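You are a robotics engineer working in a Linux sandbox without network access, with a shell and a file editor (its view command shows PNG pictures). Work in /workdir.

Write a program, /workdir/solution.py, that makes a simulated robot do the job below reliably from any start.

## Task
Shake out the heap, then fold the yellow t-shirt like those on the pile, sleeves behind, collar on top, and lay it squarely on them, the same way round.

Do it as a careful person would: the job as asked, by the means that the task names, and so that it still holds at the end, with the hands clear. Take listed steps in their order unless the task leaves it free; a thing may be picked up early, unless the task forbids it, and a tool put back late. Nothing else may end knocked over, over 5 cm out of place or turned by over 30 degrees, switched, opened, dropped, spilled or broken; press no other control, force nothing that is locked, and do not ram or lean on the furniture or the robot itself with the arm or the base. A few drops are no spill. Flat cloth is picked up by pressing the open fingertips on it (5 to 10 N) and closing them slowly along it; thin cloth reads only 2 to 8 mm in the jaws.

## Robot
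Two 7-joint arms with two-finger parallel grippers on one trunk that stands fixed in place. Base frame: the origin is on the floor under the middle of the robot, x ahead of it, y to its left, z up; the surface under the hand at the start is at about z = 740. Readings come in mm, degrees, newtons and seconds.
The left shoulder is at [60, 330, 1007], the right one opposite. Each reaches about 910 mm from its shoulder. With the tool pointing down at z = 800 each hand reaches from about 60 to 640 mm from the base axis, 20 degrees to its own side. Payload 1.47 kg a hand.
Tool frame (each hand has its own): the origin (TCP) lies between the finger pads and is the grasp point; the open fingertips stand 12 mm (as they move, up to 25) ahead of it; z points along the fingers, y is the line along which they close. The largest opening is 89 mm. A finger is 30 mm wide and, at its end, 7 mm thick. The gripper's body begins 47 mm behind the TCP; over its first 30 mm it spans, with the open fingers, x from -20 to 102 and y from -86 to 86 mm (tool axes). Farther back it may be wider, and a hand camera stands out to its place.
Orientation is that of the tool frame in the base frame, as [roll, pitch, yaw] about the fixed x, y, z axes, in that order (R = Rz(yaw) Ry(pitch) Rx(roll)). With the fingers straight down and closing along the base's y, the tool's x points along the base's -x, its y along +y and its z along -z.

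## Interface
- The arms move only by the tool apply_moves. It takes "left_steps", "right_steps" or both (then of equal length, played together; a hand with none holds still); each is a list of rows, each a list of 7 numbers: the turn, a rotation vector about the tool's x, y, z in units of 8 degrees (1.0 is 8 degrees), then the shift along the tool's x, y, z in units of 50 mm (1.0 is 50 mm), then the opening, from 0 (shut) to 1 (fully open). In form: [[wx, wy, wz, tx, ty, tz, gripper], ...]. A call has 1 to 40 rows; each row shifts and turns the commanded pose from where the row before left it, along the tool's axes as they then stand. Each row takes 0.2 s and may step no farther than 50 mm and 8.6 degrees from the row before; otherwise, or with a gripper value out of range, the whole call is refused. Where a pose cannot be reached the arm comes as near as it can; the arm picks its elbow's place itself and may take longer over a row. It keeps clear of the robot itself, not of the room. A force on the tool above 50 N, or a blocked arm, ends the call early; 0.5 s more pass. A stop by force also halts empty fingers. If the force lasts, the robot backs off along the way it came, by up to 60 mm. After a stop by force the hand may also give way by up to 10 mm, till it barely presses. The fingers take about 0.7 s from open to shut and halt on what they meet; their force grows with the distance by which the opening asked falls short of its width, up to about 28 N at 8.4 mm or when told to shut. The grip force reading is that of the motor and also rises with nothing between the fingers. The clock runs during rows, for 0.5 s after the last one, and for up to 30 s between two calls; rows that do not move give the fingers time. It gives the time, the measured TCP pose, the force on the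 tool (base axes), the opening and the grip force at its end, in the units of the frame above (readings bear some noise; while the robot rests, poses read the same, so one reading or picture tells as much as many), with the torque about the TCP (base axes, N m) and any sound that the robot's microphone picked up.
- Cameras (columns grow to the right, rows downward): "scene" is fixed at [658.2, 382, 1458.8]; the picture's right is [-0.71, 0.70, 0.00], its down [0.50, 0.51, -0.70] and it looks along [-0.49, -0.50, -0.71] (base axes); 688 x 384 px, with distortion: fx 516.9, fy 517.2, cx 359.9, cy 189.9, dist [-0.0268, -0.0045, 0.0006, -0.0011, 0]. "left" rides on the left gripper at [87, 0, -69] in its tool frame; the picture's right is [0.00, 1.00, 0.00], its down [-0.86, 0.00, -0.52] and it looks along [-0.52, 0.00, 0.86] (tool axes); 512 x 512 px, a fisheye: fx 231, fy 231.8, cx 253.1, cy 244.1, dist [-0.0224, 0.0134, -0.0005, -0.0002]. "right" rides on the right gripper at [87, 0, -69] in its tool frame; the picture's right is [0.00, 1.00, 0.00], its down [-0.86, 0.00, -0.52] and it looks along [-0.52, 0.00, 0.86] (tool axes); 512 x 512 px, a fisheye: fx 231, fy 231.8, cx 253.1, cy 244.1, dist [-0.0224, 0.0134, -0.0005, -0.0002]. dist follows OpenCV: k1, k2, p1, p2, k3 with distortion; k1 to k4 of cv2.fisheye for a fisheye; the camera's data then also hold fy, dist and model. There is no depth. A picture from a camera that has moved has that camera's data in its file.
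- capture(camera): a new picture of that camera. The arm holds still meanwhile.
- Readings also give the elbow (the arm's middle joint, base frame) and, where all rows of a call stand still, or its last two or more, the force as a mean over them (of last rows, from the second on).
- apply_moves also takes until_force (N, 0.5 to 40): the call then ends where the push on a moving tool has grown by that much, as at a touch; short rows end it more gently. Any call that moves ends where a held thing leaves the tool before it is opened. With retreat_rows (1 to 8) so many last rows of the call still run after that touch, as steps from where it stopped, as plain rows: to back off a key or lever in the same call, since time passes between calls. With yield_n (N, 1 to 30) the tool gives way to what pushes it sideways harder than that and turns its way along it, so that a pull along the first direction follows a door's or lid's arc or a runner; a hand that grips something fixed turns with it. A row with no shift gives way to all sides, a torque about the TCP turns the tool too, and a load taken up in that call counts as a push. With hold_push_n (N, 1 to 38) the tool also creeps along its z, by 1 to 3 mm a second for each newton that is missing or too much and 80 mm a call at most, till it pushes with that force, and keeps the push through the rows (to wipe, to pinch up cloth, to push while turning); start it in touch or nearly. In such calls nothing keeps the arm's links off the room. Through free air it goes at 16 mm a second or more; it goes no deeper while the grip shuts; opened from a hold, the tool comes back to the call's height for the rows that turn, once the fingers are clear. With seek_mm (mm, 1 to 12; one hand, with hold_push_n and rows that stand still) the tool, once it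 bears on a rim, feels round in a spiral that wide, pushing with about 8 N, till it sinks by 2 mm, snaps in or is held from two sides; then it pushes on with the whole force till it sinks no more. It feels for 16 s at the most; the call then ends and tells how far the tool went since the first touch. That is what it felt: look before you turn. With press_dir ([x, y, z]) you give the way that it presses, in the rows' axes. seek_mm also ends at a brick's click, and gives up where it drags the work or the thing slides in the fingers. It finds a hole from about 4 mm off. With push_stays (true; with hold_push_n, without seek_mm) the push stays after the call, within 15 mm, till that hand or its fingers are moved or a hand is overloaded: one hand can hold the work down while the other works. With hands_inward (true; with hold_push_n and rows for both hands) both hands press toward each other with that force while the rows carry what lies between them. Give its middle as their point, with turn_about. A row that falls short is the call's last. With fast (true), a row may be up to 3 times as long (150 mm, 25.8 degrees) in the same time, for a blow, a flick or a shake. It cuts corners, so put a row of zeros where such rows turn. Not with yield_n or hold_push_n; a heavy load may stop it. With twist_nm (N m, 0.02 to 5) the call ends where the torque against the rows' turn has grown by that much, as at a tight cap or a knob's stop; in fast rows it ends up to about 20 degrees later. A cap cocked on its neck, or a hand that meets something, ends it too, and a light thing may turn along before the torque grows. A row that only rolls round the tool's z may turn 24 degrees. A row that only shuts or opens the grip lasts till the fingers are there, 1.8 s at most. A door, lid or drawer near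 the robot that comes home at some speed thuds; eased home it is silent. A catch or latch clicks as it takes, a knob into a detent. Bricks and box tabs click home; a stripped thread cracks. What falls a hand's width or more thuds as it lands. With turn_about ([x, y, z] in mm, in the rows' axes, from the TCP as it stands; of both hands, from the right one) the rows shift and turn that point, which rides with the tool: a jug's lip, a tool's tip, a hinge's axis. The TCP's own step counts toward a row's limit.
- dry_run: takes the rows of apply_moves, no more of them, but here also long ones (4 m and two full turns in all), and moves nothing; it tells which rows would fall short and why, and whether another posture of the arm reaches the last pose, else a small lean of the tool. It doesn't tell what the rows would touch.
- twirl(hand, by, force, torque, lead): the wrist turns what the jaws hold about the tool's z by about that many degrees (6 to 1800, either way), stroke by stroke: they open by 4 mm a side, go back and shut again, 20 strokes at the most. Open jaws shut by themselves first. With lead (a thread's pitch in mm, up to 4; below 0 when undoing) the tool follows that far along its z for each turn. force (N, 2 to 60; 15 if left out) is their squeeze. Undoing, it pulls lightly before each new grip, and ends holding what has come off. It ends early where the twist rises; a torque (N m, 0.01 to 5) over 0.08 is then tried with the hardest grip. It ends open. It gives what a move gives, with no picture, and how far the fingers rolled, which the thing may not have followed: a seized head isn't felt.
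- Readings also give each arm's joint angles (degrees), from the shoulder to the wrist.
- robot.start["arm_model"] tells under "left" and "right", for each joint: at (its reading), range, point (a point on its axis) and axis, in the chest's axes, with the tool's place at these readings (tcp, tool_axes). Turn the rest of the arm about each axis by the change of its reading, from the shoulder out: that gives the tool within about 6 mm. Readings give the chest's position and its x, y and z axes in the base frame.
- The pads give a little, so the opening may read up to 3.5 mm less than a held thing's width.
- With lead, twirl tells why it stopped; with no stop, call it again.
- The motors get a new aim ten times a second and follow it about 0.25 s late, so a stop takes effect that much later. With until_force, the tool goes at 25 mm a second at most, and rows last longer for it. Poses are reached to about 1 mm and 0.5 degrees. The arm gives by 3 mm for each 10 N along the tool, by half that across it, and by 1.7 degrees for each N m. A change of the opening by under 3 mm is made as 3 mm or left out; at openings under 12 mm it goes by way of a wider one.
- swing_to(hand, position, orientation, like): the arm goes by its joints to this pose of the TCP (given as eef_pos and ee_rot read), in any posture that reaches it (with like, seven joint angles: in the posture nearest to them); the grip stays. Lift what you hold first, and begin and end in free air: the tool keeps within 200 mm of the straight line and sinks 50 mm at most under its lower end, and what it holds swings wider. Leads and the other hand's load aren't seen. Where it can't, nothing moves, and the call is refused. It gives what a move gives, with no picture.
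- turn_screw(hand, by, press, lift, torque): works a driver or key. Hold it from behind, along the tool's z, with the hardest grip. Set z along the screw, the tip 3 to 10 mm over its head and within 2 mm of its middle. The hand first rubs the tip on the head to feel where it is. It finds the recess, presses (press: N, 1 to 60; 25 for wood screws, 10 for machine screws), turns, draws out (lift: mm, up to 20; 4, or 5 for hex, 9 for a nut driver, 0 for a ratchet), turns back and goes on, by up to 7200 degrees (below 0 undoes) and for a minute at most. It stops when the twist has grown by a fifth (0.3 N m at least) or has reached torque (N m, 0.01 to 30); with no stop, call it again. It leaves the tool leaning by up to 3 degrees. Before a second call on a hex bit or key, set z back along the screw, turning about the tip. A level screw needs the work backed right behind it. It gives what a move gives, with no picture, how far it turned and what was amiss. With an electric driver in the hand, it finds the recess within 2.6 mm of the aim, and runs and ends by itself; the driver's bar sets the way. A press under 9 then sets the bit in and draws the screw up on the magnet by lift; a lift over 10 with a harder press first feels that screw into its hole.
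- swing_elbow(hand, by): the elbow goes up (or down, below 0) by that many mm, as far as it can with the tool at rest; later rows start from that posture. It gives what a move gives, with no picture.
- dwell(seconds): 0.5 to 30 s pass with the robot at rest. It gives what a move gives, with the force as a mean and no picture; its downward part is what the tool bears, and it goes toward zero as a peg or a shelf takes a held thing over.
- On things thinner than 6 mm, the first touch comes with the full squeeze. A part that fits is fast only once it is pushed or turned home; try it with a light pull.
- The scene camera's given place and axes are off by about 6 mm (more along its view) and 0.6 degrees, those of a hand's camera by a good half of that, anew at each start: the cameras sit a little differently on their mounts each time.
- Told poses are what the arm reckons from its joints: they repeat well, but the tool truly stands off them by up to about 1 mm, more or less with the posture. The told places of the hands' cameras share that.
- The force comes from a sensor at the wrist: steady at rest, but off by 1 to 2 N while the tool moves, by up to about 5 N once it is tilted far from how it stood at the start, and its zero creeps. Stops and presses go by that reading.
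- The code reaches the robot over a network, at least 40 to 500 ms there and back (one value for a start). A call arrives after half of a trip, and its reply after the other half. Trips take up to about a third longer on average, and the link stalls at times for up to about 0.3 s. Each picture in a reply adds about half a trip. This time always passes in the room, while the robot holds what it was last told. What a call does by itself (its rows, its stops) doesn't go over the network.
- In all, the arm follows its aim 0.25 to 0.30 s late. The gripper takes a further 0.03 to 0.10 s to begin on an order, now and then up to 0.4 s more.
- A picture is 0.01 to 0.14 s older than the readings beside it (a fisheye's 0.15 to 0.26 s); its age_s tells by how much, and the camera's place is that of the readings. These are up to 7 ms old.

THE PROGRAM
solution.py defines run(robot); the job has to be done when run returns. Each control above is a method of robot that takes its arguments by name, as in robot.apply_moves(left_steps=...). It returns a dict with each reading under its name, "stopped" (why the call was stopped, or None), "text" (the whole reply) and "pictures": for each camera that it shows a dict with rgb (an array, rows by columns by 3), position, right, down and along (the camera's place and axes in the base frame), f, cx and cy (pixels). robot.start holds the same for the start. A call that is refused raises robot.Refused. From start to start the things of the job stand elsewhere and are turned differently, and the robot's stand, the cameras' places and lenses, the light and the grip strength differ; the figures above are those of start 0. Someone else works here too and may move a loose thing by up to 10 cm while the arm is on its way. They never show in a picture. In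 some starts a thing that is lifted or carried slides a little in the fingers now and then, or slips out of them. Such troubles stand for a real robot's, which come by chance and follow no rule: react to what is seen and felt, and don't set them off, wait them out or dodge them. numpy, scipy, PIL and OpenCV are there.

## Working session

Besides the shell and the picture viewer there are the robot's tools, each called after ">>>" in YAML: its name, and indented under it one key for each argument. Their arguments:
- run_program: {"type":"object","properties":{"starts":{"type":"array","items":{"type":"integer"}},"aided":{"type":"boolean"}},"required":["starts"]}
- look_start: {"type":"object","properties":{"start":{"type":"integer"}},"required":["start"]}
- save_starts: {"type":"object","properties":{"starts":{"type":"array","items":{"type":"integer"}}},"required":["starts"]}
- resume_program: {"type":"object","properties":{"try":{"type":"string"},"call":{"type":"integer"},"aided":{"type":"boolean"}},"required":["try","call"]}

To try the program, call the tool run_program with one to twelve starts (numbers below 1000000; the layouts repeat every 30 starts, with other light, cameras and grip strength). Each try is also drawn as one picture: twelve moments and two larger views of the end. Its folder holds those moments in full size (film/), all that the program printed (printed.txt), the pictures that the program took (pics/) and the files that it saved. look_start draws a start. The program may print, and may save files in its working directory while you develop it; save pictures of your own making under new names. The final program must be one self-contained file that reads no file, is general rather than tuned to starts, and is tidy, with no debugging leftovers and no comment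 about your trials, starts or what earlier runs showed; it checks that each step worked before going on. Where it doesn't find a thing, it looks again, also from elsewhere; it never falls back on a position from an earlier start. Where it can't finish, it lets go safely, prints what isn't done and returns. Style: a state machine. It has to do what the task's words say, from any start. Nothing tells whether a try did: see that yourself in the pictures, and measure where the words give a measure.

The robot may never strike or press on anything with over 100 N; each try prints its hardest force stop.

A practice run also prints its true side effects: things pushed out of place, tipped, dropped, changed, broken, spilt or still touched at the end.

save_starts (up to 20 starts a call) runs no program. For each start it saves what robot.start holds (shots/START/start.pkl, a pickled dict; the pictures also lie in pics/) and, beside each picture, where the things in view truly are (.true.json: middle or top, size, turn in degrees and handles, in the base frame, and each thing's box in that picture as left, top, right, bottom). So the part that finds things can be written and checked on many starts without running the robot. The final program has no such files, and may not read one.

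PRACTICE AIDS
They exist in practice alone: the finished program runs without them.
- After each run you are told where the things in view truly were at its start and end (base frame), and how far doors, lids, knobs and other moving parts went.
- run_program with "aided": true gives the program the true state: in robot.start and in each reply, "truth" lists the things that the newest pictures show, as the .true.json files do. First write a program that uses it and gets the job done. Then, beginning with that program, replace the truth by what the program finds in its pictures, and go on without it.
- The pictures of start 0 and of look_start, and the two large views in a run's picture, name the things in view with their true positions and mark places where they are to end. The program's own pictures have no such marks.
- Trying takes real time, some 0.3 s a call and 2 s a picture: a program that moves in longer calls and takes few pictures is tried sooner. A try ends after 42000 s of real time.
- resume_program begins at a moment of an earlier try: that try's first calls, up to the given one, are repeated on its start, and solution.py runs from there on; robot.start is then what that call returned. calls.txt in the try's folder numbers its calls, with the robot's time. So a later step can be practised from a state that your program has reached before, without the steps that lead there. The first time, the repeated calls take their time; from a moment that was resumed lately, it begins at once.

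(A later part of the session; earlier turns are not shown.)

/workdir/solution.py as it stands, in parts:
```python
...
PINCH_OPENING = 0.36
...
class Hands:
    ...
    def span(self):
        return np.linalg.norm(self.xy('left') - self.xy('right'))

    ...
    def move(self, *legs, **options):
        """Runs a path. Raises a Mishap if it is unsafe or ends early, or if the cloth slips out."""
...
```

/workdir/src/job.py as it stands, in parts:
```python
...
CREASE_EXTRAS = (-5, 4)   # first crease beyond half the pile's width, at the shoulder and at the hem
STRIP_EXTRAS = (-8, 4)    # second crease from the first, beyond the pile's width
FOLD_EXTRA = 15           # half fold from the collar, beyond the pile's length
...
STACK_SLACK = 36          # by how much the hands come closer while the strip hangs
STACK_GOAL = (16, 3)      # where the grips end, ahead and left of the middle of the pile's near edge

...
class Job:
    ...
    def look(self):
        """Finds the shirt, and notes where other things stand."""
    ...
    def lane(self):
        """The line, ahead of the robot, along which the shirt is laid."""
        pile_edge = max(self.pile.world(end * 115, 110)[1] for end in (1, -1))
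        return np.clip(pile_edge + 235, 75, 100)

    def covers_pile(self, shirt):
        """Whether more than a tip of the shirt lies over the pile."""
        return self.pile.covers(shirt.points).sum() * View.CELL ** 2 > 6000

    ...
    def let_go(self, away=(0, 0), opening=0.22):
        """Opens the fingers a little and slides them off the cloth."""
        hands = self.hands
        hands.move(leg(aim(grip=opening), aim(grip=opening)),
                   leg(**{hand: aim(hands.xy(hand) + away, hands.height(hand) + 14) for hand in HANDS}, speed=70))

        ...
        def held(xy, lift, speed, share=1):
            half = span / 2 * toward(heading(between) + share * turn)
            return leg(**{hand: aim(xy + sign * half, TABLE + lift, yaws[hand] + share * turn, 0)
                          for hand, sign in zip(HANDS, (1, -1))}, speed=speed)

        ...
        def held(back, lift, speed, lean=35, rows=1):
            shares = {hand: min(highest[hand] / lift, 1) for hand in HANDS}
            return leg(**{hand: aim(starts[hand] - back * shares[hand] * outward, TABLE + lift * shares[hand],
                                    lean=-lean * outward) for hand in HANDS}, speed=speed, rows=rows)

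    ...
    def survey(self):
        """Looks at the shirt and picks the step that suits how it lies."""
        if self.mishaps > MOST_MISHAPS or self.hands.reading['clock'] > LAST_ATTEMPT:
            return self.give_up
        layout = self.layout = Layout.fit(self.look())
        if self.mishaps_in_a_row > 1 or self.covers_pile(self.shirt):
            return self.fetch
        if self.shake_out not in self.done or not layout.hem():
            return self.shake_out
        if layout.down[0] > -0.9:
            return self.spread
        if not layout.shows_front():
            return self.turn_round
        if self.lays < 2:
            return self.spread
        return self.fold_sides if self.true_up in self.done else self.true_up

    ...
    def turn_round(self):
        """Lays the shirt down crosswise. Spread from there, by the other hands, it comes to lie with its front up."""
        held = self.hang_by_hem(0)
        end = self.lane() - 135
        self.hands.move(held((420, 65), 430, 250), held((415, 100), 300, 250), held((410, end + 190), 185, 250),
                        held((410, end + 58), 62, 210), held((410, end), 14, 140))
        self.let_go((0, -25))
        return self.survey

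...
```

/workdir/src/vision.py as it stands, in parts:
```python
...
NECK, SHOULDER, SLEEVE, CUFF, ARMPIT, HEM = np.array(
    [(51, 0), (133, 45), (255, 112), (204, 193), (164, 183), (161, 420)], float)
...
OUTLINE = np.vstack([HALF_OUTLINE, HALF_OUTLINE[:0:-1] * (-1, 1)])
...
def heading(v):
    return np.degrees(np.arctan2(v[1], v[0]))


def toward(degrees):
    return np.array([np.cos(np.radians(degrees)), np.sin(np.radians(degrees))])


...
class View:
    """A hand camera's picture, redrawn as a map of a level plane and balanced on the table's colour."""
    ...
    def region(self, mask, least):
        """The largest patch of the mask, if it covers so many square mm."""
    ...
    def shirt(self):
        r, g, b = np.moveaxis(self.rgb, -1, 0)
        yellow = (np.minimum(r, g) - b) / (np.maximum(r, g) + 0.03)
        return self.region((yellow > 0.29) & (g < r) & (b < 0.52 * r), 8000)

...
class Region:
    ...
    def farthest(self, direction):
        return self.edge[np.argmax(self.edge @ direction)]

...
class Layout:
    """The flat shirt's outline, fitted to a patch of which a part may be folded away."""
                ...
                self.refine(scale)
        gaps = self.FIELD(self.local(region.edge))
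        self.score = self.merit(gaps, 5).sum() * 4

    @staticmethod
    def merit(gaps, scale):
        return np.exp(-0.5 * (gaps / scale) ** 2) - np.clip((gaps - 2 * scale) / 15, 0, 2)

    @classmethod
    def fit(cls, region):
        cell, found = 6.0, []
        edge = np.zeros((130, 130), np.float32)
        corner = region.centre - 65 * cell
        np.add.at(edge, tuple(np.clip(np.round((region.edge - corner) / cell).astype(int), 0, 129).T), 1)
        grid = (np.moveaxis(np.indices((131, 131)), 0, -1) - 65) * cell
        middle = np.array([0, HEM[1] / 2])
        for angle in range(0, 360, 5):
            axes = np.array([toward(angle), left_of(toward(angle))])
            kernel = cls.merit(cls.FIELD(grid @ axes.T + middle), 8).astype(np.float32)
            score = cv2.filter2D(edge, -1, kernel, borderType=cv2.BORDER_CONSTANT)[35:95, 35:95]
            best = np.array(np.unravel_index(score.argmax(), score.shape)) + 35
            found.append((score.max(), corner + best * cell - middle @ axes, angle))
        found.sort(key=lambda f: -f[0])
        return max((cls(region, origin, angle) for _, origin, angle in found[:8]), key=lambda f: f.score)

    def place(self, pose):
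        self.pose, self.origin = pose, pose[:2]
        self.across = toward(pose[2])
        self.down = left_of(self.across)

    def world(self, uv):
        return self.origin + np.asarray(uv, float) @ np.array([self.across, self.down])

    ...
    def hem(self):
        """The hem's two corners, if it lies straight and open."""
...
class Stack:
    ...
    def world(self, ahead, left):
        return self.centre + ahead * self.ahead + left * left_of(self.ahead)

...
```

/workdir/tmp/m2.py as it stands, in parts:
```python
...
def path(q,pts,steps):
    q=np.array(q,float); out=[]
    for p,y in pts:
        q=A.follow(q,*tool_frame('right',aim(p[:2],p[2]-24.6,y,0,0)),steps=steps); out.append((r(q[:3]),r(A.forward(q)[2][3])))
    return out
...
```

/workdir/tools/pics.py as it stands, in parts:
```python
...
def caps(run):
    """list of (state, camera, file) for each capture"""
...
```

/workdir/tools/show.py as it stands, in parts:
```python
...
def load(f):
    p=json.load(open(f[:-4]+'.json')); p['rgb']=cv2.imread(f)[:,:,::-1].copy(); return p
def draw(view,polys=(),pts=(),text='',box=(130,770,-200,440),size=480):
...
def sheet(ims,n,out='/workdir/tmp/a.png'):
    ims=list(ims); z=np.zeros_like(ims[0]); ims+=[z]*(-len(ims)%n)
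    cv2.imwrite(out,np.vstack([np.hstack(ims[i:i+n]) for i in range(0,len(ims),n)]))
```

```bash
cd /workdir && cat src/motion.py; cat tools/build.py
```

```text
from collections import namedtuple
import numpy as np
from scipy.spatial.transform import Rotation
from vision import *

HANDS = ('left', 'right')
SHOULDERS = {'left': np.array([60.0, 330, 1007]), 'right': np.array([60.0, -330, 1007])}
RESTS = {'left': (390, 110, 1135), 'right': (420, -200, 1100)}
POSTURES = {'left': (33, -19, 0, 106, 0, 93, 33), 'right': (1, -18, 15, 109, 5, 89, 15)}  # joint angles at rest
YAWS = {'left': 180, 'right': -180}   # at rest; at yaw 0 a hand's camera is on the robot's side
ASIDE = {'left': 390, 'right': -300}  # y at which a hand is out of the other one's way
WALL = -515                           # y of the wall on the right
FINGERTIP = 24.6                      # ahead of the TCP, with the fingers nearly shut
PINCH_OPENING = 0.36
EMPTY_GAP = 0.55                      # fingers closer than this hold no cloth
ROW_TIME = 0.2
LEAST_ROOM = (-8, -5)                 # between the arms and to the wall; their model is stouter than they are

Grip = namedtuple('Grip', 'xy yaw inward lean', defaults=[np.zeros(2), 0])


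class Mishap(Exception):
    """A step did not work, so the shirt has to be looked at afresh."""


def aim(xy=None, z=None, yaw=None, lean=None, grip=None):
    """A hand's pose: fingertip place, yaw, lean of the fingers (a level vector, degrees) and opening.

    What is left out stays as it is."""
    parts = [(xy, 2), (z, 1), (yaw, 1), (lean, 2), (grip, 1)]
    return np.concatenate([np.full(size, np.nan if part is None else part, float) for part, size in parts])


def rest(hand, y=None):
    """A hand's pose for looking down on the table, or the like pose farther to one side."""
    x, resting, z = RESTS[hand]
    return aim((x, resting if y is None else y), z, YAWS[hand], 0, PINCH_OPENING)


def leg(left=None, right=None, speed=500, rows=1):
    """A straight stretch of a path, in at least so many rows and at so many mm a second at most."""
    return {'left': left, 'right': right, 'speed': speed, 'rows': rows}


def tool_frame(hand, pose):
    """TCP and tool axes for a pose. The fingers lean as far as it takes to keep the arm
    from being stretched out or folded up, and its elbow from swinging out behind."""
    reach = pose[:3] - SHOULDERS[hand]
    outward = unit(reach[:2])
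    leans = pose[4:6] + np.array(sorted(np.arange(-70, 80, 0.5), key=abs))[:, None] * outward
    tilts = Rotation.from_rotvec(np.c_[leans[:, 1], -leans[:, 0], np.zeros(len(leans))], degrees=True)
    fingers = tilts.apply([0, 0, -1])
    knuckle = reach - (247 + FINGERTIP) * fingers
    crosswise = knuckle - np.sum(knuckle * fingers, axis=1, keepdims=True) * fingers
    wrist = knuckle - 76 * crosswise / np.maximum(np.linalg.norm(crosswise, axis=1, keepdims=True), 1)
    span = np.linalg.norm(wrist, axis=1)
    forearm = np.linalg.norm(wrist - np.r_[-85 * outward, 285], axis=1)
    excess = np.abs(span - np.clip(span, 172, 625)) + np.maximum(351 - forearm, 0)
    axes = (tilts[int(np.argmin(excess))] * Rotation.from_euler('z', pose[3], degrees=True)).as_matrix() * (-1, 1, -1)
    return pose[:3] - FINGERTIP * axes[:, 2], axes


class Arm:
    """Kinematics of one arm, and its bulk as a set of balls."""
    HAND_BALLS = np.array([(0, 0, 5, 20), (0, 25, -35, 24), (0, -25, -35, 24), (0, 22, -85, 38), (0, -22, -85, 38),
                           (0, 18, -130, 40), (0, -18, -130, 40), (0, 0, -185, 45), (0, 0, -247, 48),
                           (87, 0, -72, 26), (50, 0, -95, 20)], float)

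    def __init__(self, model, chest):
        self.zero = np.array(model['at'])
        self.points, self.tcp = np.array(model['point']) + chest, np.array(model['tcp']) + chest
        self.axes = np.array([unit(axis) for axis in model['axis']])
        self.tool = Rotation.from_matrix(np.array(model['tool_axes']).T).as_matrix()

    def forward(self, angles):
        turns = Rotation.from_rotvec(self.axes * (angles - self.zero)[:, None], degrees=True).as_matrix()
        turn, shift, points, axes = np.eye(3), np.zeros(3), [], []
        for point, axis, joint in zip(self.points, self.axes, turns):
            points.append(turn @ point + shift)
            axes.append(turn @ axis)
            shift = shift + turn @ (point - joint @ point)
            turn = turn @ joint
        return turn @ self.tcp + shift, turn @ self.tool, np.array(points), np.array(axes)

    def follow(self, angles, tcp, tool):
        """The joint angles after moving the tool straight to a pose by the least joint motion."""
        angles = np.array(angles, float)
        steps = 1 + int(np.linalg.norm(tcp - self.forward(angles)[0]) / 12)
        for remaining in [*range(steps, 0, -1), 1]:
            at, turned, points, axes = self.forward(angles)
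            rates = np.vstack([np.cross(axes, at - points).T / 1000, axes.T])
            error = np.r_[(tcp - at) / 1000, Rotation.from_matrix(tool @ turned.T).as_rotvec()] / remaining
            angles += np.degrees(rates.T @ np.linalg.solve(rates @ rates.T + 1e-4 * np.eye(6), error))
        return angles

    def balls(self, angles):
        tcp, tool, points, axes = self.forward(angles)
        hand = np.c_[tcp + self.HAND_BALLS[:, :3] @ tool.T, self.HAND_BALLS[:, 3]]
        back = axes[4] * np.sign(axes[4] @ (points[3] - points[4]))
        forearm = np.c_[points[4] + np.arange(0, 350, 55)[:, None] * back, np.full(7, 50)]
        return np.vstack([hand, forearm, np.r_[points[3], 75]])


class Hands:
    """Moves both hands along paths, keeping track of their poses and of what they hold."""

    def __init__(self, robot):
        self.robot, self.reading = robot, robot.start
        chest = np.array(robot.start.get('chest position', (0, 0, 1007)))
        self.arms = {hand: Arm(robot.start['arm_model'][hand], chest) for hand in HANDS}
        self.poses = {hand: aim(0, 0, YAWS[hand], 0, 1) for hand in HANDS}
        self.frames, self.holding = {}, set()
        self.camera_errors = {hand: np.zeros(3) for hand in HANDS}
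        for hand in HANDS:
            self.resync(hand)

    def xy(self, hand):
        return self.poses[hand][:2].copy()

    def height(self, hand):
        return self.poses[hand][2]

    def yaw(self, hand):
        return self.poses[hand][3]

    def span(self):
        return np.linalg.norm(self.xy('left') - self.xy('right'))

    def gap(self, hand):
        return self.reading[hand + '_finger_gap']

    def joints(self, hand):
        return np.array(self.reading[hand + '_joint angles'], float)

    def measured(self, hand):
        axes = Rotation.from_euler('xyz', self.reading[hand + '_ee_rot'], degrees=True).as_matrix()
        return np.array(self.reading[hand + '_eef_pos'], float), axes

    def resync(self, hand):
        """Takes the hand's pose from the readings."""
        tcp, axes = self.frames[hand] = self.measured(hand)
        lean = unit(axes[:2, 2]) * np.degrees(np.arccos(np.clip(-axes[2, 2], -1, 1)))
        upright = Rotation.from_rotvec([-lean[1], lean[0], 0], degrees=True).as_matrix() @ axes
        yaw = self.yaw(hand) + wrapped(heading(-upright[:, 0]) - self.yaw(hand))
        self.poses[hand][:6] = np.r_[tcp + FINGERTIP * axes[:, 2], yaw, lean]

    def swing(self, hand, pose, like):
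        tcp, axes = tool_frame(hand, pose)
        self.reading = self.robot.swing_to(hand=hand, position=tcp.tolist(), like=like.tolist(),
                                           orientation=Rotation.from_matrix(axes).as_euler('xyz', True).tolist())
        self.poses[hand] = pose
        self.resync(hand)

    def settle(self, hand):
        """Swings an empty hand to its rest and to the rest's posture, from which the elbow drifts with use."""
        pose = np.r_[rest(hand)[:6], self.poses[hand][6]]
        like = self.arms[hand].follow(POSTURES[hand], *tool_frame(hand, pose))
        if np.abs(like - self.joints(hand)).max() > 10 or np.linalg.norm(pose[:3] - self.poses[hand][:3]) > 10:
            self.swing(hand, pose, like)

    def plan(self, legs):
        """Splits legs into rows: for each moving hand, a list of poses with their tool frames."""
        movers = [hand for hand in HANDS if any(stretch[hand] is not None for stretch in legs)]
        path = {hand: [(self.poses[hand], *self.frames[hand])] for hand in movers}
        for stretch in legs:
            starts = {hand: path[hand][-1][0] for hand in movers}
            shifts = {hand: np.zeros(7) if stretch[hand] is None else np.nan_to_num(stretch[hand] - starts[hand])
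                      for hand in movers}
            longest = max(np.linalg.norm(shift[:3]) for shift in shifts.values())
            rows = max(stretch['rows'], int(np.ceil(longest / (stretch['speed'] * ROW_TIME) - 0.01)))
            for rows in range(rows, rows + 30):
                added = {hand: [(pose, *tool_frame(hand, pose)) for pose in
                                starts[hand] + np.arange(1, rows + 1)[:, None] / rows * shifts[hand]]
                         for hand in movers}
                steps = np.vstack([self.steps(path[hand][-1:] + added[hand]) for hand in movers])
                if self.size(steps) < 2.9 and all(abs(shift[3]) < 24 * rows for shift in shifts.values()):
                    break
            for hand in movers:
                path[hand] += added[hand]
        return path

    @staticmethod
    def steps(path):
        return np.array([np.r_[Rotation.from_matrix(axes.T @ turned).as_rotvec(degrees=True) / 8,
                               axes.T @ (to - at) / 50, np.clip(pose[6], 0, 1)]
                         for (_, at, axes), (pose, to, turned) in zip(path, path[1:])])

    @staticmethod
    def size(steps):
        """The longest row, as a multiple of what a plain row may be."""
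        return max(np.linalg.norm(steps[:, :3], axis=1).max() / 1.07, np.linalg.norm(steps[:, 3:6], axis=1).max())

    def room(self, path):
        """The room between the arms and to the wall, now and after each row of a path."""
        angles, room = {hand: self.joints(hand) for hand in HANDS}, []
        for row in range(len(next(iter(path.values())))):
            for hand in path:
                angles[hand] = self.arms[hand].follow(angles[hand], *path[hand][row][1:])
            left, right = (self.arms[hand].balls(angles[hand]) for hand in HANDS)
            apart = np.linalg.norm(left[:, None, :3] - right[:, :3], axis=2) - left[:, None, 3] - right[:, 3]
            room.append((apart.min(), min(np.min(right[:, 1] - right[:, 3]), right[-1, 1] - 100) - WALL))
        return np.array(room)

    def is_safe(self, path, least=LEAST_ROOM):
        """Whether a path leaves enough room, or at least as much as there is now."""
        room = self.room(path)
        return bool(np.all(room >= np.minimum(room[0] - 3, least)))

    def move(self, *legs, **options):
        """Runs a path. Raises a Mishap if it is unsafe or ends early, or if the cloth slips out."""
        path = self.plan(legs)
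        if not self.is_safe(path):
            raise Mishap('the arms have no room for a move')
        steps = {hand: self.steps(path[hand]) for hand in path}
        count = len(next(iter(steps.values())))
        for first in range(0, count, 40):
            rows = {hand + '_steps': steps[hand][first:first + 40] for hand in steps}
            fast = {'fast': True} if self.size(np.vstack(list(rows.values()))) > 0.999 else {}
            self.reading = self.robot.apply_moves(**{k: v.tolist() for k, v in rows.items()}, **fast, **options)
            strayed = False
            for hand in path:
                pose, *self.frames[hand] = path[hand][min(first + 40, count)]
                self.poses[hand] = pose.copy()
                if options or np.linalg.norm(self.measured(hand)[0] - self.frames[hand][0]) > 12:
                    strayed = not options
                    self.resync(hand)
            self.holding -= {hand for hand in path if self.poses[hand][6] > 0.05}
            slipped = {hand for hand in self.holding if self.gap(hand) < EMPTY_GAP}
            self.holding -= slipped
            if slipped:
                raise Mishap('the cloth slipped out of a hand')
            if strayed:
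                raise Mishap('a move ended early')

    @staticmethod
    def over(grips, height, inset=0, opening=PINCH_OPENING):
        """Poses in which the lowest corner of each hand's fingertips is at a height, over its grip."""
        poses = {hand: aim(grip.xy + inset * grip.inward, height, grip.yaw, grip.lean, opening)
                 for hand, grip in grips.items()}
        for hand, pose in poses.items():
            pose[2] += np.abs(tool_frame(hand, pose)[1][2, :2]) @ (15, 45 * opening + 7)
            pose[2] -= np.interp(opening, (0.4, 1), (0, 10))
        return poses

    def pinch(self, grips, floor=TABLE, opening=PINCH_OPENING, slide=0, pressing=3, closing=5):
        """Presses the fingertips on the cloth and closes them along it, each for so many rows.

        The finger on a grip's inward side stays and the other gathers the cloth to it. A hand that
        comes up empty tries again, deeper in and pressing harder."""
        for deeper, height, push in ((0, 75, 7), (5, 25, 10), (10, 25, 10)):
            stages = [(height, slide, 500), (18, slide, 200), (6, slide, 60)] + [(6, 0, 500)] * bool(slide)
            self.move(*[leg(**self.over(grips, floor + lift, deeper - short, opening), speed=speed)
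                        for lift, short, speed in stages])
            closed = {hand: aim(grip.xy + (deeper + 40 * opening) * grip.inward, grip=0) for hand, grip in grips.items()}
            self.move(leg(**{hand: aim() for hand in grips}, rows=pressing), leg(**closed, rows=closing), hold_push_n=push)
            self.holding |= {hand for hand in grips if self.gap(hand) >= EMPTY_GAP}
            grips = {hand: grip for hand, grip in grips.items() if hand not in self.holding}
            if not grips:
                return
        self.move(leg(**{hand: aim(grip=opening) for hand in HANDS}, rows=2))
        raise Mishap('a pinch took no cloth')

    def picture(self, hand):
        picture = self.robot.capture(camera=hand)['pictures'][hand]
        return dict(picture, position=picture['position'] - self.camera_errors[hand])
import re
HEAD='''"""Shakes out a t-shirt, folds it like those on the pile and lays it on them.

The shirt is shaken out by its sleeves and spread from its hem, front up. Both sides are folded behind,
and the strip that is left folds in half as it is lifted onto the pile. The shirt is looked at after
every step, and the next step is chosen by how it lies. Lengths are in mm, angles in degrees.
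"""
from collections import namedtuple
from contextlib import suppress

import cv2
import numpy as np
from scipy import ndimage
from scipy.spatial.transform import Rotation
'''
out=HEAD
for name,title in (('vision','Seeing'),('motion','Moving'),('job','The job')):
    s=re.sub(r'^(import|from) .*\n','',open(f'/workdir/src/{name}.py').read(),flags=re.M).strip('\n')
    out+=f'\n\n# ---- {title} ----\n\n'+s+'\n'
open('/workdir/solution.py','w').write(out)
print(len(out.splitlines()),'lines; longest',max(map(len,out.splitlines())))
```

```bash
cd /workdir; cat tmp/t1.py; echo ------; cat tmp/t3.py; echo -----; cat tmp/u1.py; echo ----; cat tmp/u2.py; ls runs | tail -30
```

```text
import sys; sys.path.insert(0,'/workdir/tools')
from pics import *
ims=[]
for run in sorted(glob.glob('/workdir/runs/018_start*')):
    t=open(run+'/log.txt').read(); C=[c for c in caps(run) if c[1]=='left']
    for m in re.finditer(r'== turn_round\n(.*?)\n(\d+) cap left\n +T (\[\[.*?\]\])',t,re.S):
        if 'MISHAP' in m[1]: continue
        c=[c for c in C if c[3]==int(m[2])][0]; v=View(load(c[2])); R=v.shirt(); L=Layout.fit(R); T=np.array(eval(m[3]))
        rel=re.findall(r'l\[(.*?)\].*r\[(.*?)\]',m[1])
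        h=L.hem(); print(run[-2:],m[2],round(L.score),L.pose.round(),None if h is None else np.round(h).tolist(),T[:2].tolist(),rel[-3] if len(rel)>2 else '')
        ims.append(np.ascontiguousarray(draw(v,[(L.world(OUTLINE),(255,0,0))],[(p[:2],(0,255,0)) for p in T]+[(p,(0,0,255)) for p in h or []],text=run[-2:]+':'+m[2],box=(170,670,-150,350),size=400)))
sheet(ims,4,'/workdir/tmp/v.png')
------
import sys; sys.path.insert(0,'/workdir/tools')
from pics import *
ims=[]
for n,k in [(100,42),(103,104),(104,44),(104,108),(105,42),(106,42),(106,104),(106,146),(106,187),(107,56),(107,103),(107,135),(107,177),(111,42)]:
    v=View(load('/workdir/runs/019_start%d/pics/%03d_left.png'%(n,k))); R=v.shirt(); L0=Layout.fit(R)
    y=R.points[:,1].min()+8; L=Layout(R,np.array([410,y+420]),180); h=L.hem()
    print(n,k,'fit',round(L0.score),L0.pose.round(),L0.hem() is not None,'prior',round(L.score),L.pose.round(),h and np.round(h).tolist())
    ims.append(np.ascontiguousarray(draw(v,[(L.world(OUTLINE),(255,0,0))],[(p,(0,0,255)) for p in h or []],text='%d:%d'%(n,k),box=(170,670,-150,350),size=380)))
sheet(ims+[ims[0]*0],5,'/workdir/tmp/v.png')
-----
"""end states of unaided runs: python u1.py BATCH truthfile; truthfile lines: start gx gy gyaw neckx necky"""
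import sys; sys.path.insert(0,'/workdir/tools')
from pics import *
b=sys.argv[1]; ims=[]; S=330
for l in open(sys.argv[2]):
    n,gx,gy,yaw,nx,ny=map(int,l.split()); run=f'/workdir/runs/{b}_start{n}'
    F=[x for x in sorted(glob.glob(run+'/pics/*.png')) if '/000_' not in x]; P=[load(f) for f in F]; cam=[f[:-4].split('_')[-1] for f in F]
    k=[i for i,p in enumerate(P) if cam[i]=='left' and p['right'][1]*P[1]['right'][1]<0][0]
    c=[View(P[i]).shirt().centre for i in (k-1,k,k+1)]; E=c[2]-(c[0]+c[1])/2
    L=lambda p:dict(p,position=np.array(p['position'])-np.r_[E,0])
    sh=View(L(P[-2]),TABLE+6); K=Stack(sh.shirt(),np.array([1,0]))
    v=View(L(P[-1]),PILE_TOP+25); y=v.shirt(); a=toward(yaw+90); A=np.array([a,left_of(a)]); g=np.array([gx,gy]); e=(y.edge-g)@A.T
    lo,hi=e.min(0),e.max(0); fill=y.area/np.prod(hi-lo+2); Q=Stack(y,a)
    print(n,'strip',round(K.width),'| along %d..%d side %d..%d'%(lo[0],hi[0],lo[1],hi[1]),'size',(hi-lo).round(),'beyond',np.r_[-lo-(114.5,94.5),hi-(114.5,94.5)].round().astype(int),'fill %.2f'%fill,'turn %.0f'%wrapped(heading(Q.ahead)-yaw-90),'neck',(((nx,ny)-g)@A.T).round())
    ims.append(np.ascontiguousarray(draw(sh,[],[],text=str(n),box=(200,700,-150,350),size=S)))
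    ims.append(np.ascontiguousarray(draw(v,[(g+np.array([(1,1),(1,-1),(-1,-1),(-1,1)])*(114.5,94.5)@A,(255,0,0))],[((nx,ny),(0,0,255))],text=str(n),box=(gx-160,gx+160,gy-160,gy+160),size=S)))
sheet([cv2.resize(k,(S,S)) for k in ims],6,'/workdir/tmp/v.png')
----
"""all left pictures of unaided runs"""
import sys; sys.path.insert(0,'/workdir/tools')
from pics import *
b=sys.argv[1]; N=int(sys.argv[3]); first=int(sys.argv[4]); S=2000//N; ims=[]
for n in eval(sys.argv[2]):
    F=[x for x in sorted(glob.glob(f'/workdir/runs/{b}_start{n}/pics/*_left.png')) if '/000_' not in x][first:]
    if len(sys.argv)>5: F=F[:int(sys.argv[5])]
    row=[cv2.resize(tile(('','left',f,int(f.split('/')[-1][:3])),S,box=(150,730,-180,400)),(S,S)) for f in F]
    ims+=row+[np.zeros((S,S,3),'u1')]*(-len(row)%N)
sheet(ims,N,'/workdir/tmp/a.png')
017_start72
017_start78
017_start79
017_start82
017_start83
017_start85
018_start60
018_start62
018_start64
018_start69
018_start70
018_start73
018_start77
018_start81
018_start83
018_start84
018_start86
018_start87
019_start100
019_start101
019_start102
019_start103
019_start104
019_start105
019_start106
019_start107
019_start108
019_start109
019_start110
019_start111
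```

```bash
cd /workdir && grep -n -A12 "def turn_round" old/src_b018/job.py; grep -n -A28 "def shake_out" old/src_b018/job.py; cat tmp/m10.py; cat tmp/m9.py; cat tmp/w1.py; for n in 100 103 104 105 106 107 111; do echo == $n; cat runs/019_start$n/printed.txt | head -20; done
```

```text
327:    def turn_round(self):
328-        """Lays the shirt down crosswise. Spread from there, by the other hands, it comes to lie with its front up."""
329-        held = self.hang_by_hem(0)
330-        end = self.lane() - 130
331-        self.hands.move(held((420, end + 185), 430, 250), held((415, end + 175), 230, 250), held((410, end + 55), 70, 210),
332-                        held((410, end), 14, 140))
333-        self.let_go((0, -25))
334-        return self.survey
335-
336-    def true_up(self):
337-        """Finds by how much each hand's camera misplaces the flat shirt. Turned half round, a camera errs the other way."""
338-        hands, first = self.hands, self.shirt
339-        hands.move(leg(left=aim(hands.xy('left') + (150, 0), yaw=0)))
291:    def shake_out(self):
292-        """Takes the shirt by two far corners, shakes it between them and draws it onto the table."""
293-        hands, shirt, middle = self.hands, self.shirt, self.lane()
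294-        corners, self.lays = self.far_corners(), 0
295-        shallowest, opening = (13, PINCH_OPENING) if self.held_by_sleeves else (24, 0.55)
296-
297-        def choices():
298-            for depth in range(shallowest, 80, 3):
299-                for leftward in (90, 60, 120):
300-                    tips = paired(corners, leftward)
301-                    turn = wrapped(90 - heading(tips['left'] - tips['right']))
302-                    yield {hand: Grip(tip + depth * shirt.inward(tip), yaw_for(hand, shirt.inward(tip), YAWS[hand] - turn),
303-                                      shirt.inward(tip)) for hand, tip in tips.items()}
304-
305-        def held(x, z, span, speed):
306-            return leg(aim((x, middle + span / 2), z, 180, 0), aim((x, middle - span / 2), z, -180, 0), speed)
307-
308-        hands.pinch(self.grips(choices(), opening, slide=12), opening=opening, slide=12)
309-        hands.move(leg(aim(z=885), aim(z=885), 300), held(480, 1135, hands.span(), 350))
310-        hands.move(held(480, 1135, self.stretch(330), 100), *self.shake(70))
311-        span = self.stretch(490)
312-        hands.move(held(480, 1135, span, 100), *self.shake(85), held(600, 1075, span, 250), held(580, 1015, span, 200),
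313-                   held(335, 812, span, 225), held(280, 800, span - 70, 200) if span > 400 else held(255, 755, span, 200))
314-        self.let_go()
315-        return self.survey
316-
317-    def spread(self):
318-        """Hangs the shirt from its hem, shakes it and draws it onto the table with the collar away from the robot."""
319-        held = self.hang_by_hem(90)
"""shake_out on a real picture"""
import sys,io,contextlib,re,glob; sys.path.insert(0,'tools'); sys.path.insert(0,'.')
from mock import *
class M(Mock):
    def capture(s,camera):
        d=super().capture(camera)
        if camera=='left': d['pictures'][camera]=load(s.file)
        return d
class J(DevJob):
    def recover(s): raise Stop()
    def shake_out(s):
        log('corners',r(s.far_corners()),s.held_by_sleeves); Job.shake_out(s); raise Stop()
if __name__=='__main__':
    m=M(int(sys.argv[1])%30); m.file=glob.glob('runs/%s_start%s/pics/%s_left.png'%(sys.argv[3],sys.argv[1],sys.argv[2]))[0]; go(m,J,snap=0)
"""the built file on the mock"""
import sys,io,contextlib; sys.path.insert(0,'/workdir/tools'); sys.path.insert(0,'/workdir')
import mock, solution as S
from mock import *
real=S.View.__init__; mock.real=real; S.View.__init__=mock.init
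S.Layout.shows_front=lambda s: bool(s.region.view.front); S.Region.shows_print=lambda s: True
short=dict(shake_out='so',spread='spr',turn_round='tr',fold_sides='fs',stack='sta',draw_out='do',inspect='ins')
for n in eval(sys.argv[1]):
    M=Mock(n,n in (0,2,4,9,10,13,14,15,16,17,21,26,28,29)); J=S.Job(M)
    class P:
        states=property(lambda s:[short.get(d.__name__,'') for d in J.done])
    M.job=P(); J.run(); print(n,round(M.t),[d.__name__ for d in J.done if d.__name__!='survey'])
import sys; sys.path.insert(0,'/workdir/tools')
from pics import *
for b in sys.argv[1].split(','):
  A=[]
  for run in sorted(glob.glob(f'/workdir/runs/{b}_start*')):
    F=[x for x in sorted(glob.glob(run+'/pics/*_right.png')) if '/000_' not in x]
    if len(F)<5: continue
    y=View(load(F[-1]),PILE_TOP+20).shirt(); g=View(load(F[-3]),PILE_TOP-12).green(20000)
    if not y or not g: continue
    P=Stack(g); R=View(load(F[-2]),TABLE+6).shirt(); K=Stack(R,np.array([1,0]))
    def W(K,R,vs):
        e=K.local(R.edge); top=e[:,0].max(); return [np.ptp(e[np.abs(top-e[:,0]-v)<6][:,1])+2 for v in vs]
    A.append([int(run.split('start')[-1]),P.width,*W(K,R,(50,130,230,380)),*W(P,y,(50,90,130,200)),np.ptp(P.local(y.edge)[:,1])+2])
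  A=np.array(A); print(b,'pile | strip 50 130 230 380 | packet 50 90 130 200 max'); print(A.round().astype(int)); print(A.mean(0).round(),A.std(0).round(1))
== 100
The shirt lies folded on the pile.
== 103
turn_round: the cloth slipped out of a hand
shake_out: the arms have no room for a move
The shirt lies folded on the pile.
== 104
The shirt lies folded on the pile.
== 105
The shirt lies folded on the pile.
== 106
The shirt lies folded on the pile.
== 107
shake_out: the arms have no room for a move
The shirt lies folded on the pile.
== 111
The shirt lies folded on the pile.
```

```bash
cd /workdir && python - <<'E'
import re
p='src/vision.py'; s=open(p).read()
s=s.replace('''    def fit(cls, region):
        cell, found = 6.0, []''','''    def fit(cls, region, angles=range(0, 360, 5)):
        cell, found = 6.0, []''').replace("        for angle in range(0, 360, 5):\n            axes","        for angle in angles:\n            axes")
open(p,'w').write(s)
E
cat > tmp/t4.py <<'E'
import sys; sys.path.insert(0,'/workdir/tools')
from pics import *
ims=[]; items=[]
for b in ('016','017','018'):
  for run in sorted(glob.glob(f'/workdir/runs/{b}_start*')):
    t=open(run+'/log.txt').read(); C=[c for c in caps(run) if c[1]=='left']
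    for m in re.finditer(r'== turn_round\n(.*?)\n(\d+) cap left\n',t,re.S):
        if 'MISHAP' in m[1]: continue
        c=[c for c in C if c[3]==int(m[2])]
        if c: items.append((b+'_'+run.split('start')[-1]+':'+m[2],c[0][2]))
for n,k in [(100,42),(103,104),(104,44),(104,108),(105,42),(106,42),(106,104),(106,146),(106,187),(107,56),(107,103),(107,135),(107,177),(111,42)]:
    items.append(('%d:%d'%(n,k),'/workdir/runs/019_start%d/pics/%03d_left.png'%(n,k)))
for name,f in items:
    v=View(load(f)); R=v.shirt(); L0=Layout.fit(R); L1=Layout.fit(R,range(170,195,5))
    y=R.points[:,1].min()+8; L=Layout(R,np.array([410,y+420]),180); h=L.hem(); h1=L1.hem()
    print(name,'fit',round(L0.score),L0.pose.round(),L0.hem() is not None,'| angles',round(L1.score),L1.pose.round(),h1 and np.round(h1).tolist(),'| prior',round(L.score),L.pose.round(),h and np.round(h).tolist())
    ims.append(np.ascontiguousarray(draw(v,[(L1.world(OUTLINE),(255,0,0))],[(p,(0,0,255)) for p in h1 or []]+[(p,(0,255,0)) for p in h or []],text=name,box=(170,670,-150,350),size=250)))
sheet([cv2.resize(k,(250,250)) for k in ims]+[np.zeros((250,250,3),'u1')]*(-len(ims)%8),8,'/workdir/tmp/v.png')
E
python tmp/t4.py
```

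```text
018_60:32 fit 360 [402. 351. 183.] True | angles 375 [417. 348. 181.] [[274.0, -98.0], [568.0, -66.0]] | prior 361 [406. 352. 183.] [[274.0, -98.0], [568.0, -66.0]]
018_60:68 fit 514 [426. 341. 179.] True | angles 514 [426. 341. 179.] [[262.0, -72.0], [569.0, -68.0]] | prior 513 [426. 341. 179.] [[262.0, -72.0], [569.0, -68.0]]
018_62:32 fit 578 [430. 333. 178.] True | angles 578 [430. 333. 178.] [[264.0, -81.0], [567.0, -82.0]] | prior 578 [430. 333. 178.] [[264.0, -81.0], [567.0, -82.0]]
018_64:34 fit 506 [404. 376. 180.] True | angles 506 [404. 376. 180.] [[253.0, -44.0], [557.0, -44.0]] | prior 506 [404. 376. 180.] [[253.0, -44.0], [557.0, -44.0]]
018_69:33 fit 407 [400. 368. 183.] False | angles 407 [400. 368. 183.] None | prior 405 [397. 367. 183.] None
018_69:72 fit 527 [424. 363. 180.] True | angles 527 [424. 363. 180.] [[267.0, -56.0], [567.0, -62.0]] | prior 527 [424. 363. 180.] [[267.0, -56.0], [567.0, -62.0]]
018_70:33 fit 548 [418. 350. 178.] True | angles 548 [418. 350. 178.] [[256.0, -69.0], [561.0, -68.0]] | prior 548 [418. 350. 178.] [[256.0, -69.0], [561.0, -68.0]]
018_73:73 fit 504 [442. 366. 178.] True | angles 504 [442. 366. 178.] [[264.0, -38.0], [557.0, -53.0]] | prior 474 [419. 368. 177.] [[264.0, -38.0], [557.0, -53.0]]
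018_77:31 fit 492 [397. 334. 184.] True | angles 492 [397. 334. 184.] [[271.0, -91.0], [562.0, -73.0]] | prior 490 [394. 334. 185.] [[271.0, -91.0], [562.0, -73.0]]
018_81:31 fit 530 [408. 332. 179.] True | angles 530 [408. 332. 179.] [[254.0, -83.0], [553.0, -82.0]] | prior 530 [408. 332. 179.] [[254.0, -83.0], [553.0, -82.0]]
018_83:50 fit 530 [370. 367. 187.] True | angles 533 [372. 367. 187.] [[266.0, -70.0], [568.0, -33.0]] | prior 528 [369. 367. 187.] [[266.0, -70.0], [568.0, -33.0]]
018_86:34 fit 628 [429. 352. 177.] True | angles 633 [428. 352. 177.] [[244.0, -50.0], [553.0, -80.0]] | prior 626 [429. 352. 177.] [[244.0, -50.0], [553.0, -80.0]]
100:42 fit 321 [195.  96. 270.] False | angles 226 [441. 172. 171.] None | prior 223 [401. 352. 181.] [[247.0, -62.0], [556.0, -66.0]]
103:104 fit 384 [424. 377. 178.] True | angles 384 [424. 377. 178.] [[253.0, -34.0], [559.0, -50.0]] | prior 384 [424. 377. 178.] [[253.0, -34.0], [559.0, -50.0]]
104:44 fit 360 [339. 122. 196.] False | angles 360 [339. 122. 196.] None | prior 255 [421. 339. 179.] None
104:108 fit 342 [373. 349. 186.] True | angles 342 [373. 349. 186.] [[263.0, -80.0], [564.0, -53.0]] | prior 342 [373. 349. 186.] [[263.0, -80.0], [564.0, -53.0]]
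105:42 fit 448 [427. 330. 177.] True | angles 448 [427. 330. 177.] [[258.0, -83.0], [565.0, -68.0]] | prior 448 [427. 330. 177.] [[258.0, -83.0], [565.0, -68.0]]
106:42 fit 392 [367. 138. 193.] False | angles 391 [367. 138. 193.] None | prior -7 [434. 328. 178.] None
106:104 fit 371 [210.  -5. 266.] False | angles 335 [375. 157. 193.] None | prior 153 [413. 322. 182.] [[258.0, -98.0], [578.0, -83.0]]
106:146 fit 358 [512. -70.  28.] False | angles 286 [366. 155. 195.] None | prior 249 [418. 328. 181.] None
106:187 fit 340 [418. 333. 179.] True | angles 340 [418. 333. 179.] [[256.0, -77.0], [564.0, -69.0]] | prior 339 [417. 333. 179.] [[256.0, -77.0], [564.0, -69.0]]
107:56 fit 366 [333. 105. 202.] False | angles 360 [394. 342. 183.] [[262.0, -79.0], [560.0, -69.0]] | prior 360 [394. 342. 183.] [[262.0, -79.0], [560.0, -69.0]]
107:103 fit 312 [214. -62. 273.] False | angles 280 [347. 122. 199.] None | prior 178 [427. 342. 178.] [[260.0, -69.0], [556.0, -80.0]]
107:135 fit 409 [ 418. -324.   -1.] True | angles 397 [432. 332. 178.] None | prior 397 [432. 332. 178.] None
107:177 fit 352 [145. -26. 271.] False | angles 354 [401. 349. 180.] [[248.0, -67.0], [571.0, -73.0]] | prior 349 [404. 349. 180.] [[245.0, -64.0], [569.0, -75.0]]
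111:42 fit 443 [401. 341. 181.] True | angles 443 [402. 341. 181.] [[263.0, -80.0], [556.0, -68.0]] | prior 443 [402. 341. 181.] [[263.0, -80.0], [556.0, -68.0]]
```

View /workdir/tmp/v.png

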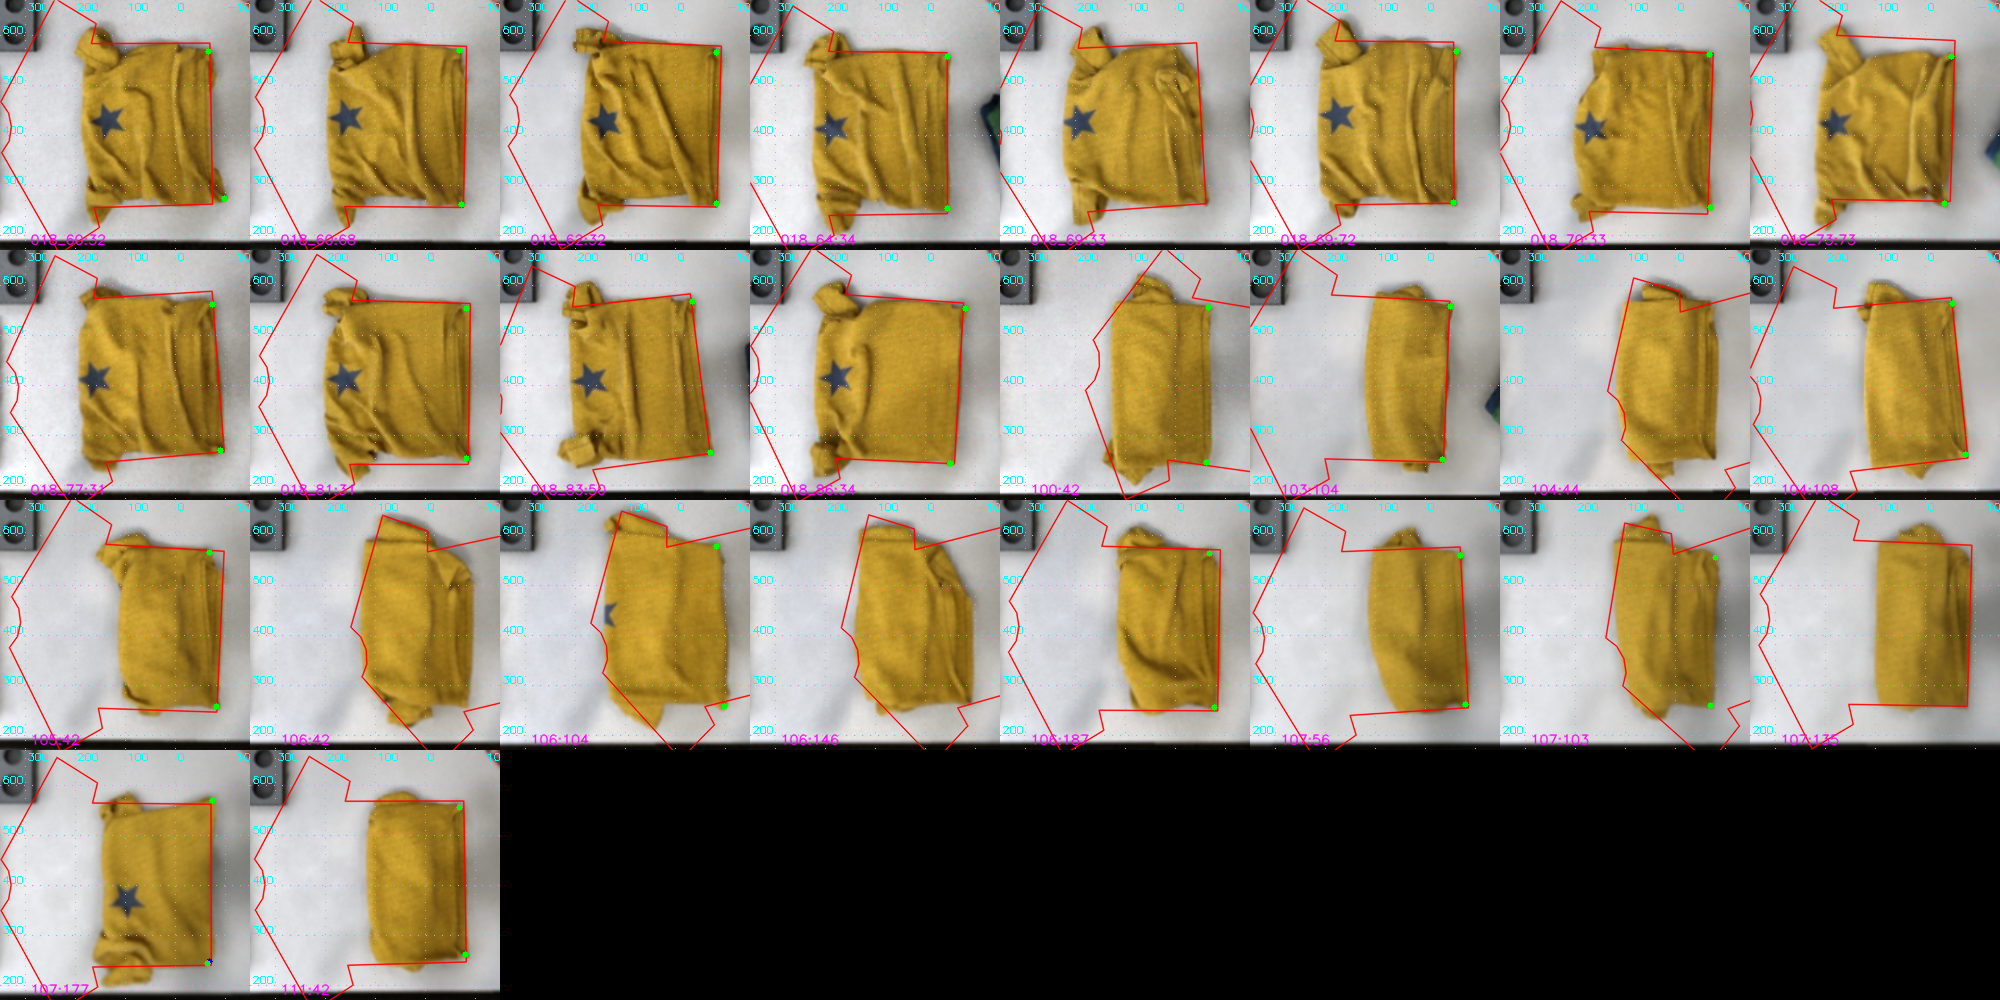

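```bash
cd /workdir && python - <<'E'
p='src/vision.py'; s=open(p).read()
s=s.replace("def fit(cls, region, angles=range(0, 360, 5)):","def fit(cls, region):").replace("        for angle in angles:\n            axes","        for angle in range(0, 360, 5):\n            axes")
s=s.replace('''    def place(self, pose):
''','''    @classmethod
    def by_hem(cls, region, down):
        """The outline for a shirt whose hem is known to lie on a certain side."""
        to_hem = (region.farthest(down) - region.centre) @ down - 8
        return cls(region, region.centre + (to_hem - HEM[1]) * down, heading(down) - 90)

    def place(self, pose):
''')
open(p,'w').write(s)
p='src/job.py'; s=open(p).read()
a=s.index("        end = self.lane() - 135\n"); b=s.index("        return self.survey\n",a)
s=s[:a]+'''        end = self.lane() - 138
        self.hands.move(held((420, 130), 430, 250), held((415, 120), 230, 250), held((410, end + 55), 70, 210),
                        held((410, end), 14, 140))
        self.let_go((0, -28))
'''+s[b:]
s=s.replace('''        layout = self.layout = Layout.fit(self.look())
        if self.mishaps_in_a_row > 1 or self.covers_pile(self.shirt):''','''        shirt = self.look()
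        layout = self.layout = Layout.by_hem(shirt, toward(-90)) if self.done[-1] == self.turn_round else Layout.fit(shirt)
        if self.mishaps_in_a_row > 1 or self.covers_pile(shirt):''')
s=s.replace('''        shallowest, opening = (13, PINCH_OPENING) if self.held_by_sleeves else (24, 0.55)
''','''        untouched = self.shake_out not in self.done and self.draw_out not in self.done
        shallowest, opening = (13, PINCH_OPENING) if self.held_by_sleeves or untouched else (24, 0.55)
''')
s=s.replace("held(480, 1135, hands.span(), 350))","held(480, 1135, max(hands.span(), 180), 350))")
s=s.replace("STRIP_EXTRAS = (-8, 4)    #","STRIP_EXTRAS = (-12, 1)   #").replace("STACK_GOAL = (16, 3) ","STACK_GOAL = (17, 2) ")
open(p,'w').write(s)
E
diff old/solution_v1.py <(python tools/build.py >/dev/null; cat solution.py); python tmp/w1.py 017,018,019
```

```text
225a226,231
>     @classmethod
>     def by_hem(cls, region, down):
>         """The outline for a shirt whose hem is known to lie on a certain side."""
>         to_hem = (region.farthest(down) - region.centre) @ down - 8
>         return cls(region, region.centre + (to_hem - HEM[1]) * down, heading(down) - 90)
> 
609c615
< STRIP_EXTRAS = (-8, 4)    # second crease from the first, beyond the pile's width
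---
> STRIP_EXTRAS = (-12, 1)   # second crease from the first, beyond the pile's width
614c620
< STACK_GOAL = (16, 3)      # where the grips end, ahead and left of the middle of the pile's near edge
---
> STACK_GOAL = (17, 2)      # where the grips end, ahead and left of the middle of the pile's near edge
879,880c885,887
<         layout = self.layout = Layout.fit(self.look())
<         if self.mishaps_in_a_row > 1 or self.covers_pile(self.shirt):
---
>         shirt = self.look()
>         layout = self.layout = Layout.by_hem(shirt, toward(-90)) if self.done[-1] == self.turn_round else Layout.fit(shirt)
>         if self.mishaps_in_a_row > 1 or self.covers_pile(shirt):
896c903,904
<         shallowest, opening = (13, PINCH_OPENING) if self.held_by_sleeves else (24, 0.55)
---
>         untouched = self.shake_out not in self.done and self.draw_out not in self.done
>         shallowest, opening = (13, PINCH_OPENING) if self.held_by_sleeves or untouched else (24, 0.55)
910c918
<         hands.move(leg(aim(z=885), aim(z=885), 300), held(480, 1135, hands.span(), 350))
---
>         hands.move(leg(aim(z=885), aim(z=885), 300), held(480, 1135, max(hands.span(), 180), 350))
931,934c939,942
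<         end = self.lane() - 135
<         self.hands.move(held((420, 65), 430, 250), held((415, 100), 300, 250), held((410, end + 190), 185, 250),
<                         held((410, end + 58), 62, 210), held((410, end), 14, 140))
<         self.let_go((0, -25))
---
>         end = self.lane() - 138
>         self.hands.move(held((420, 130), 430, 250), held((415, 120), 230, 250), held((410, end + 55), 70, 210),
>                         held((410, end), 14, 140))
>         self.let_go((0, -28))Traceback (most recent call last):
  File "/workdir/tmp/w1.py", line 13, in <module>
    A.append([int(run.split('start')[-1]),P.width,*W(K,R,(50,130,230,380)),*W(P,y,(50,90,130,200)),np.ptp(P.local(y.edge)[:,1])+2])
                                                   ~^^^^^^^^^^^^^^^^^^^^^^
  File "/workdir/tmp/w1.py", line 12, in W
    e=K.local(R.edge); top=e[:,0].max(); return [np.ptp(e[np.abs(top-e[:,0]-v)<6][:,1])+2 for v in vs]
                                                 ~~~~~~^^^^^^^^^^^^^^^^^^^^^^^^^^^^^^^^
    return _methods._ptp(a, axis=axis, out=out, **kwargs)
           ~~~~~~~~~~~~~^^^^^^^^^^^^^^^^^^^^^^^^^^^^^^^^^
    umr_maximum(a, axis, None, out, keepdims),
    ~~~~~~~~~~~^^^^^^^^^^^^^^^^^^^^^^^^^^^^^^
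ValueError: zero-size array to reduction operation maximum which has no identity
```

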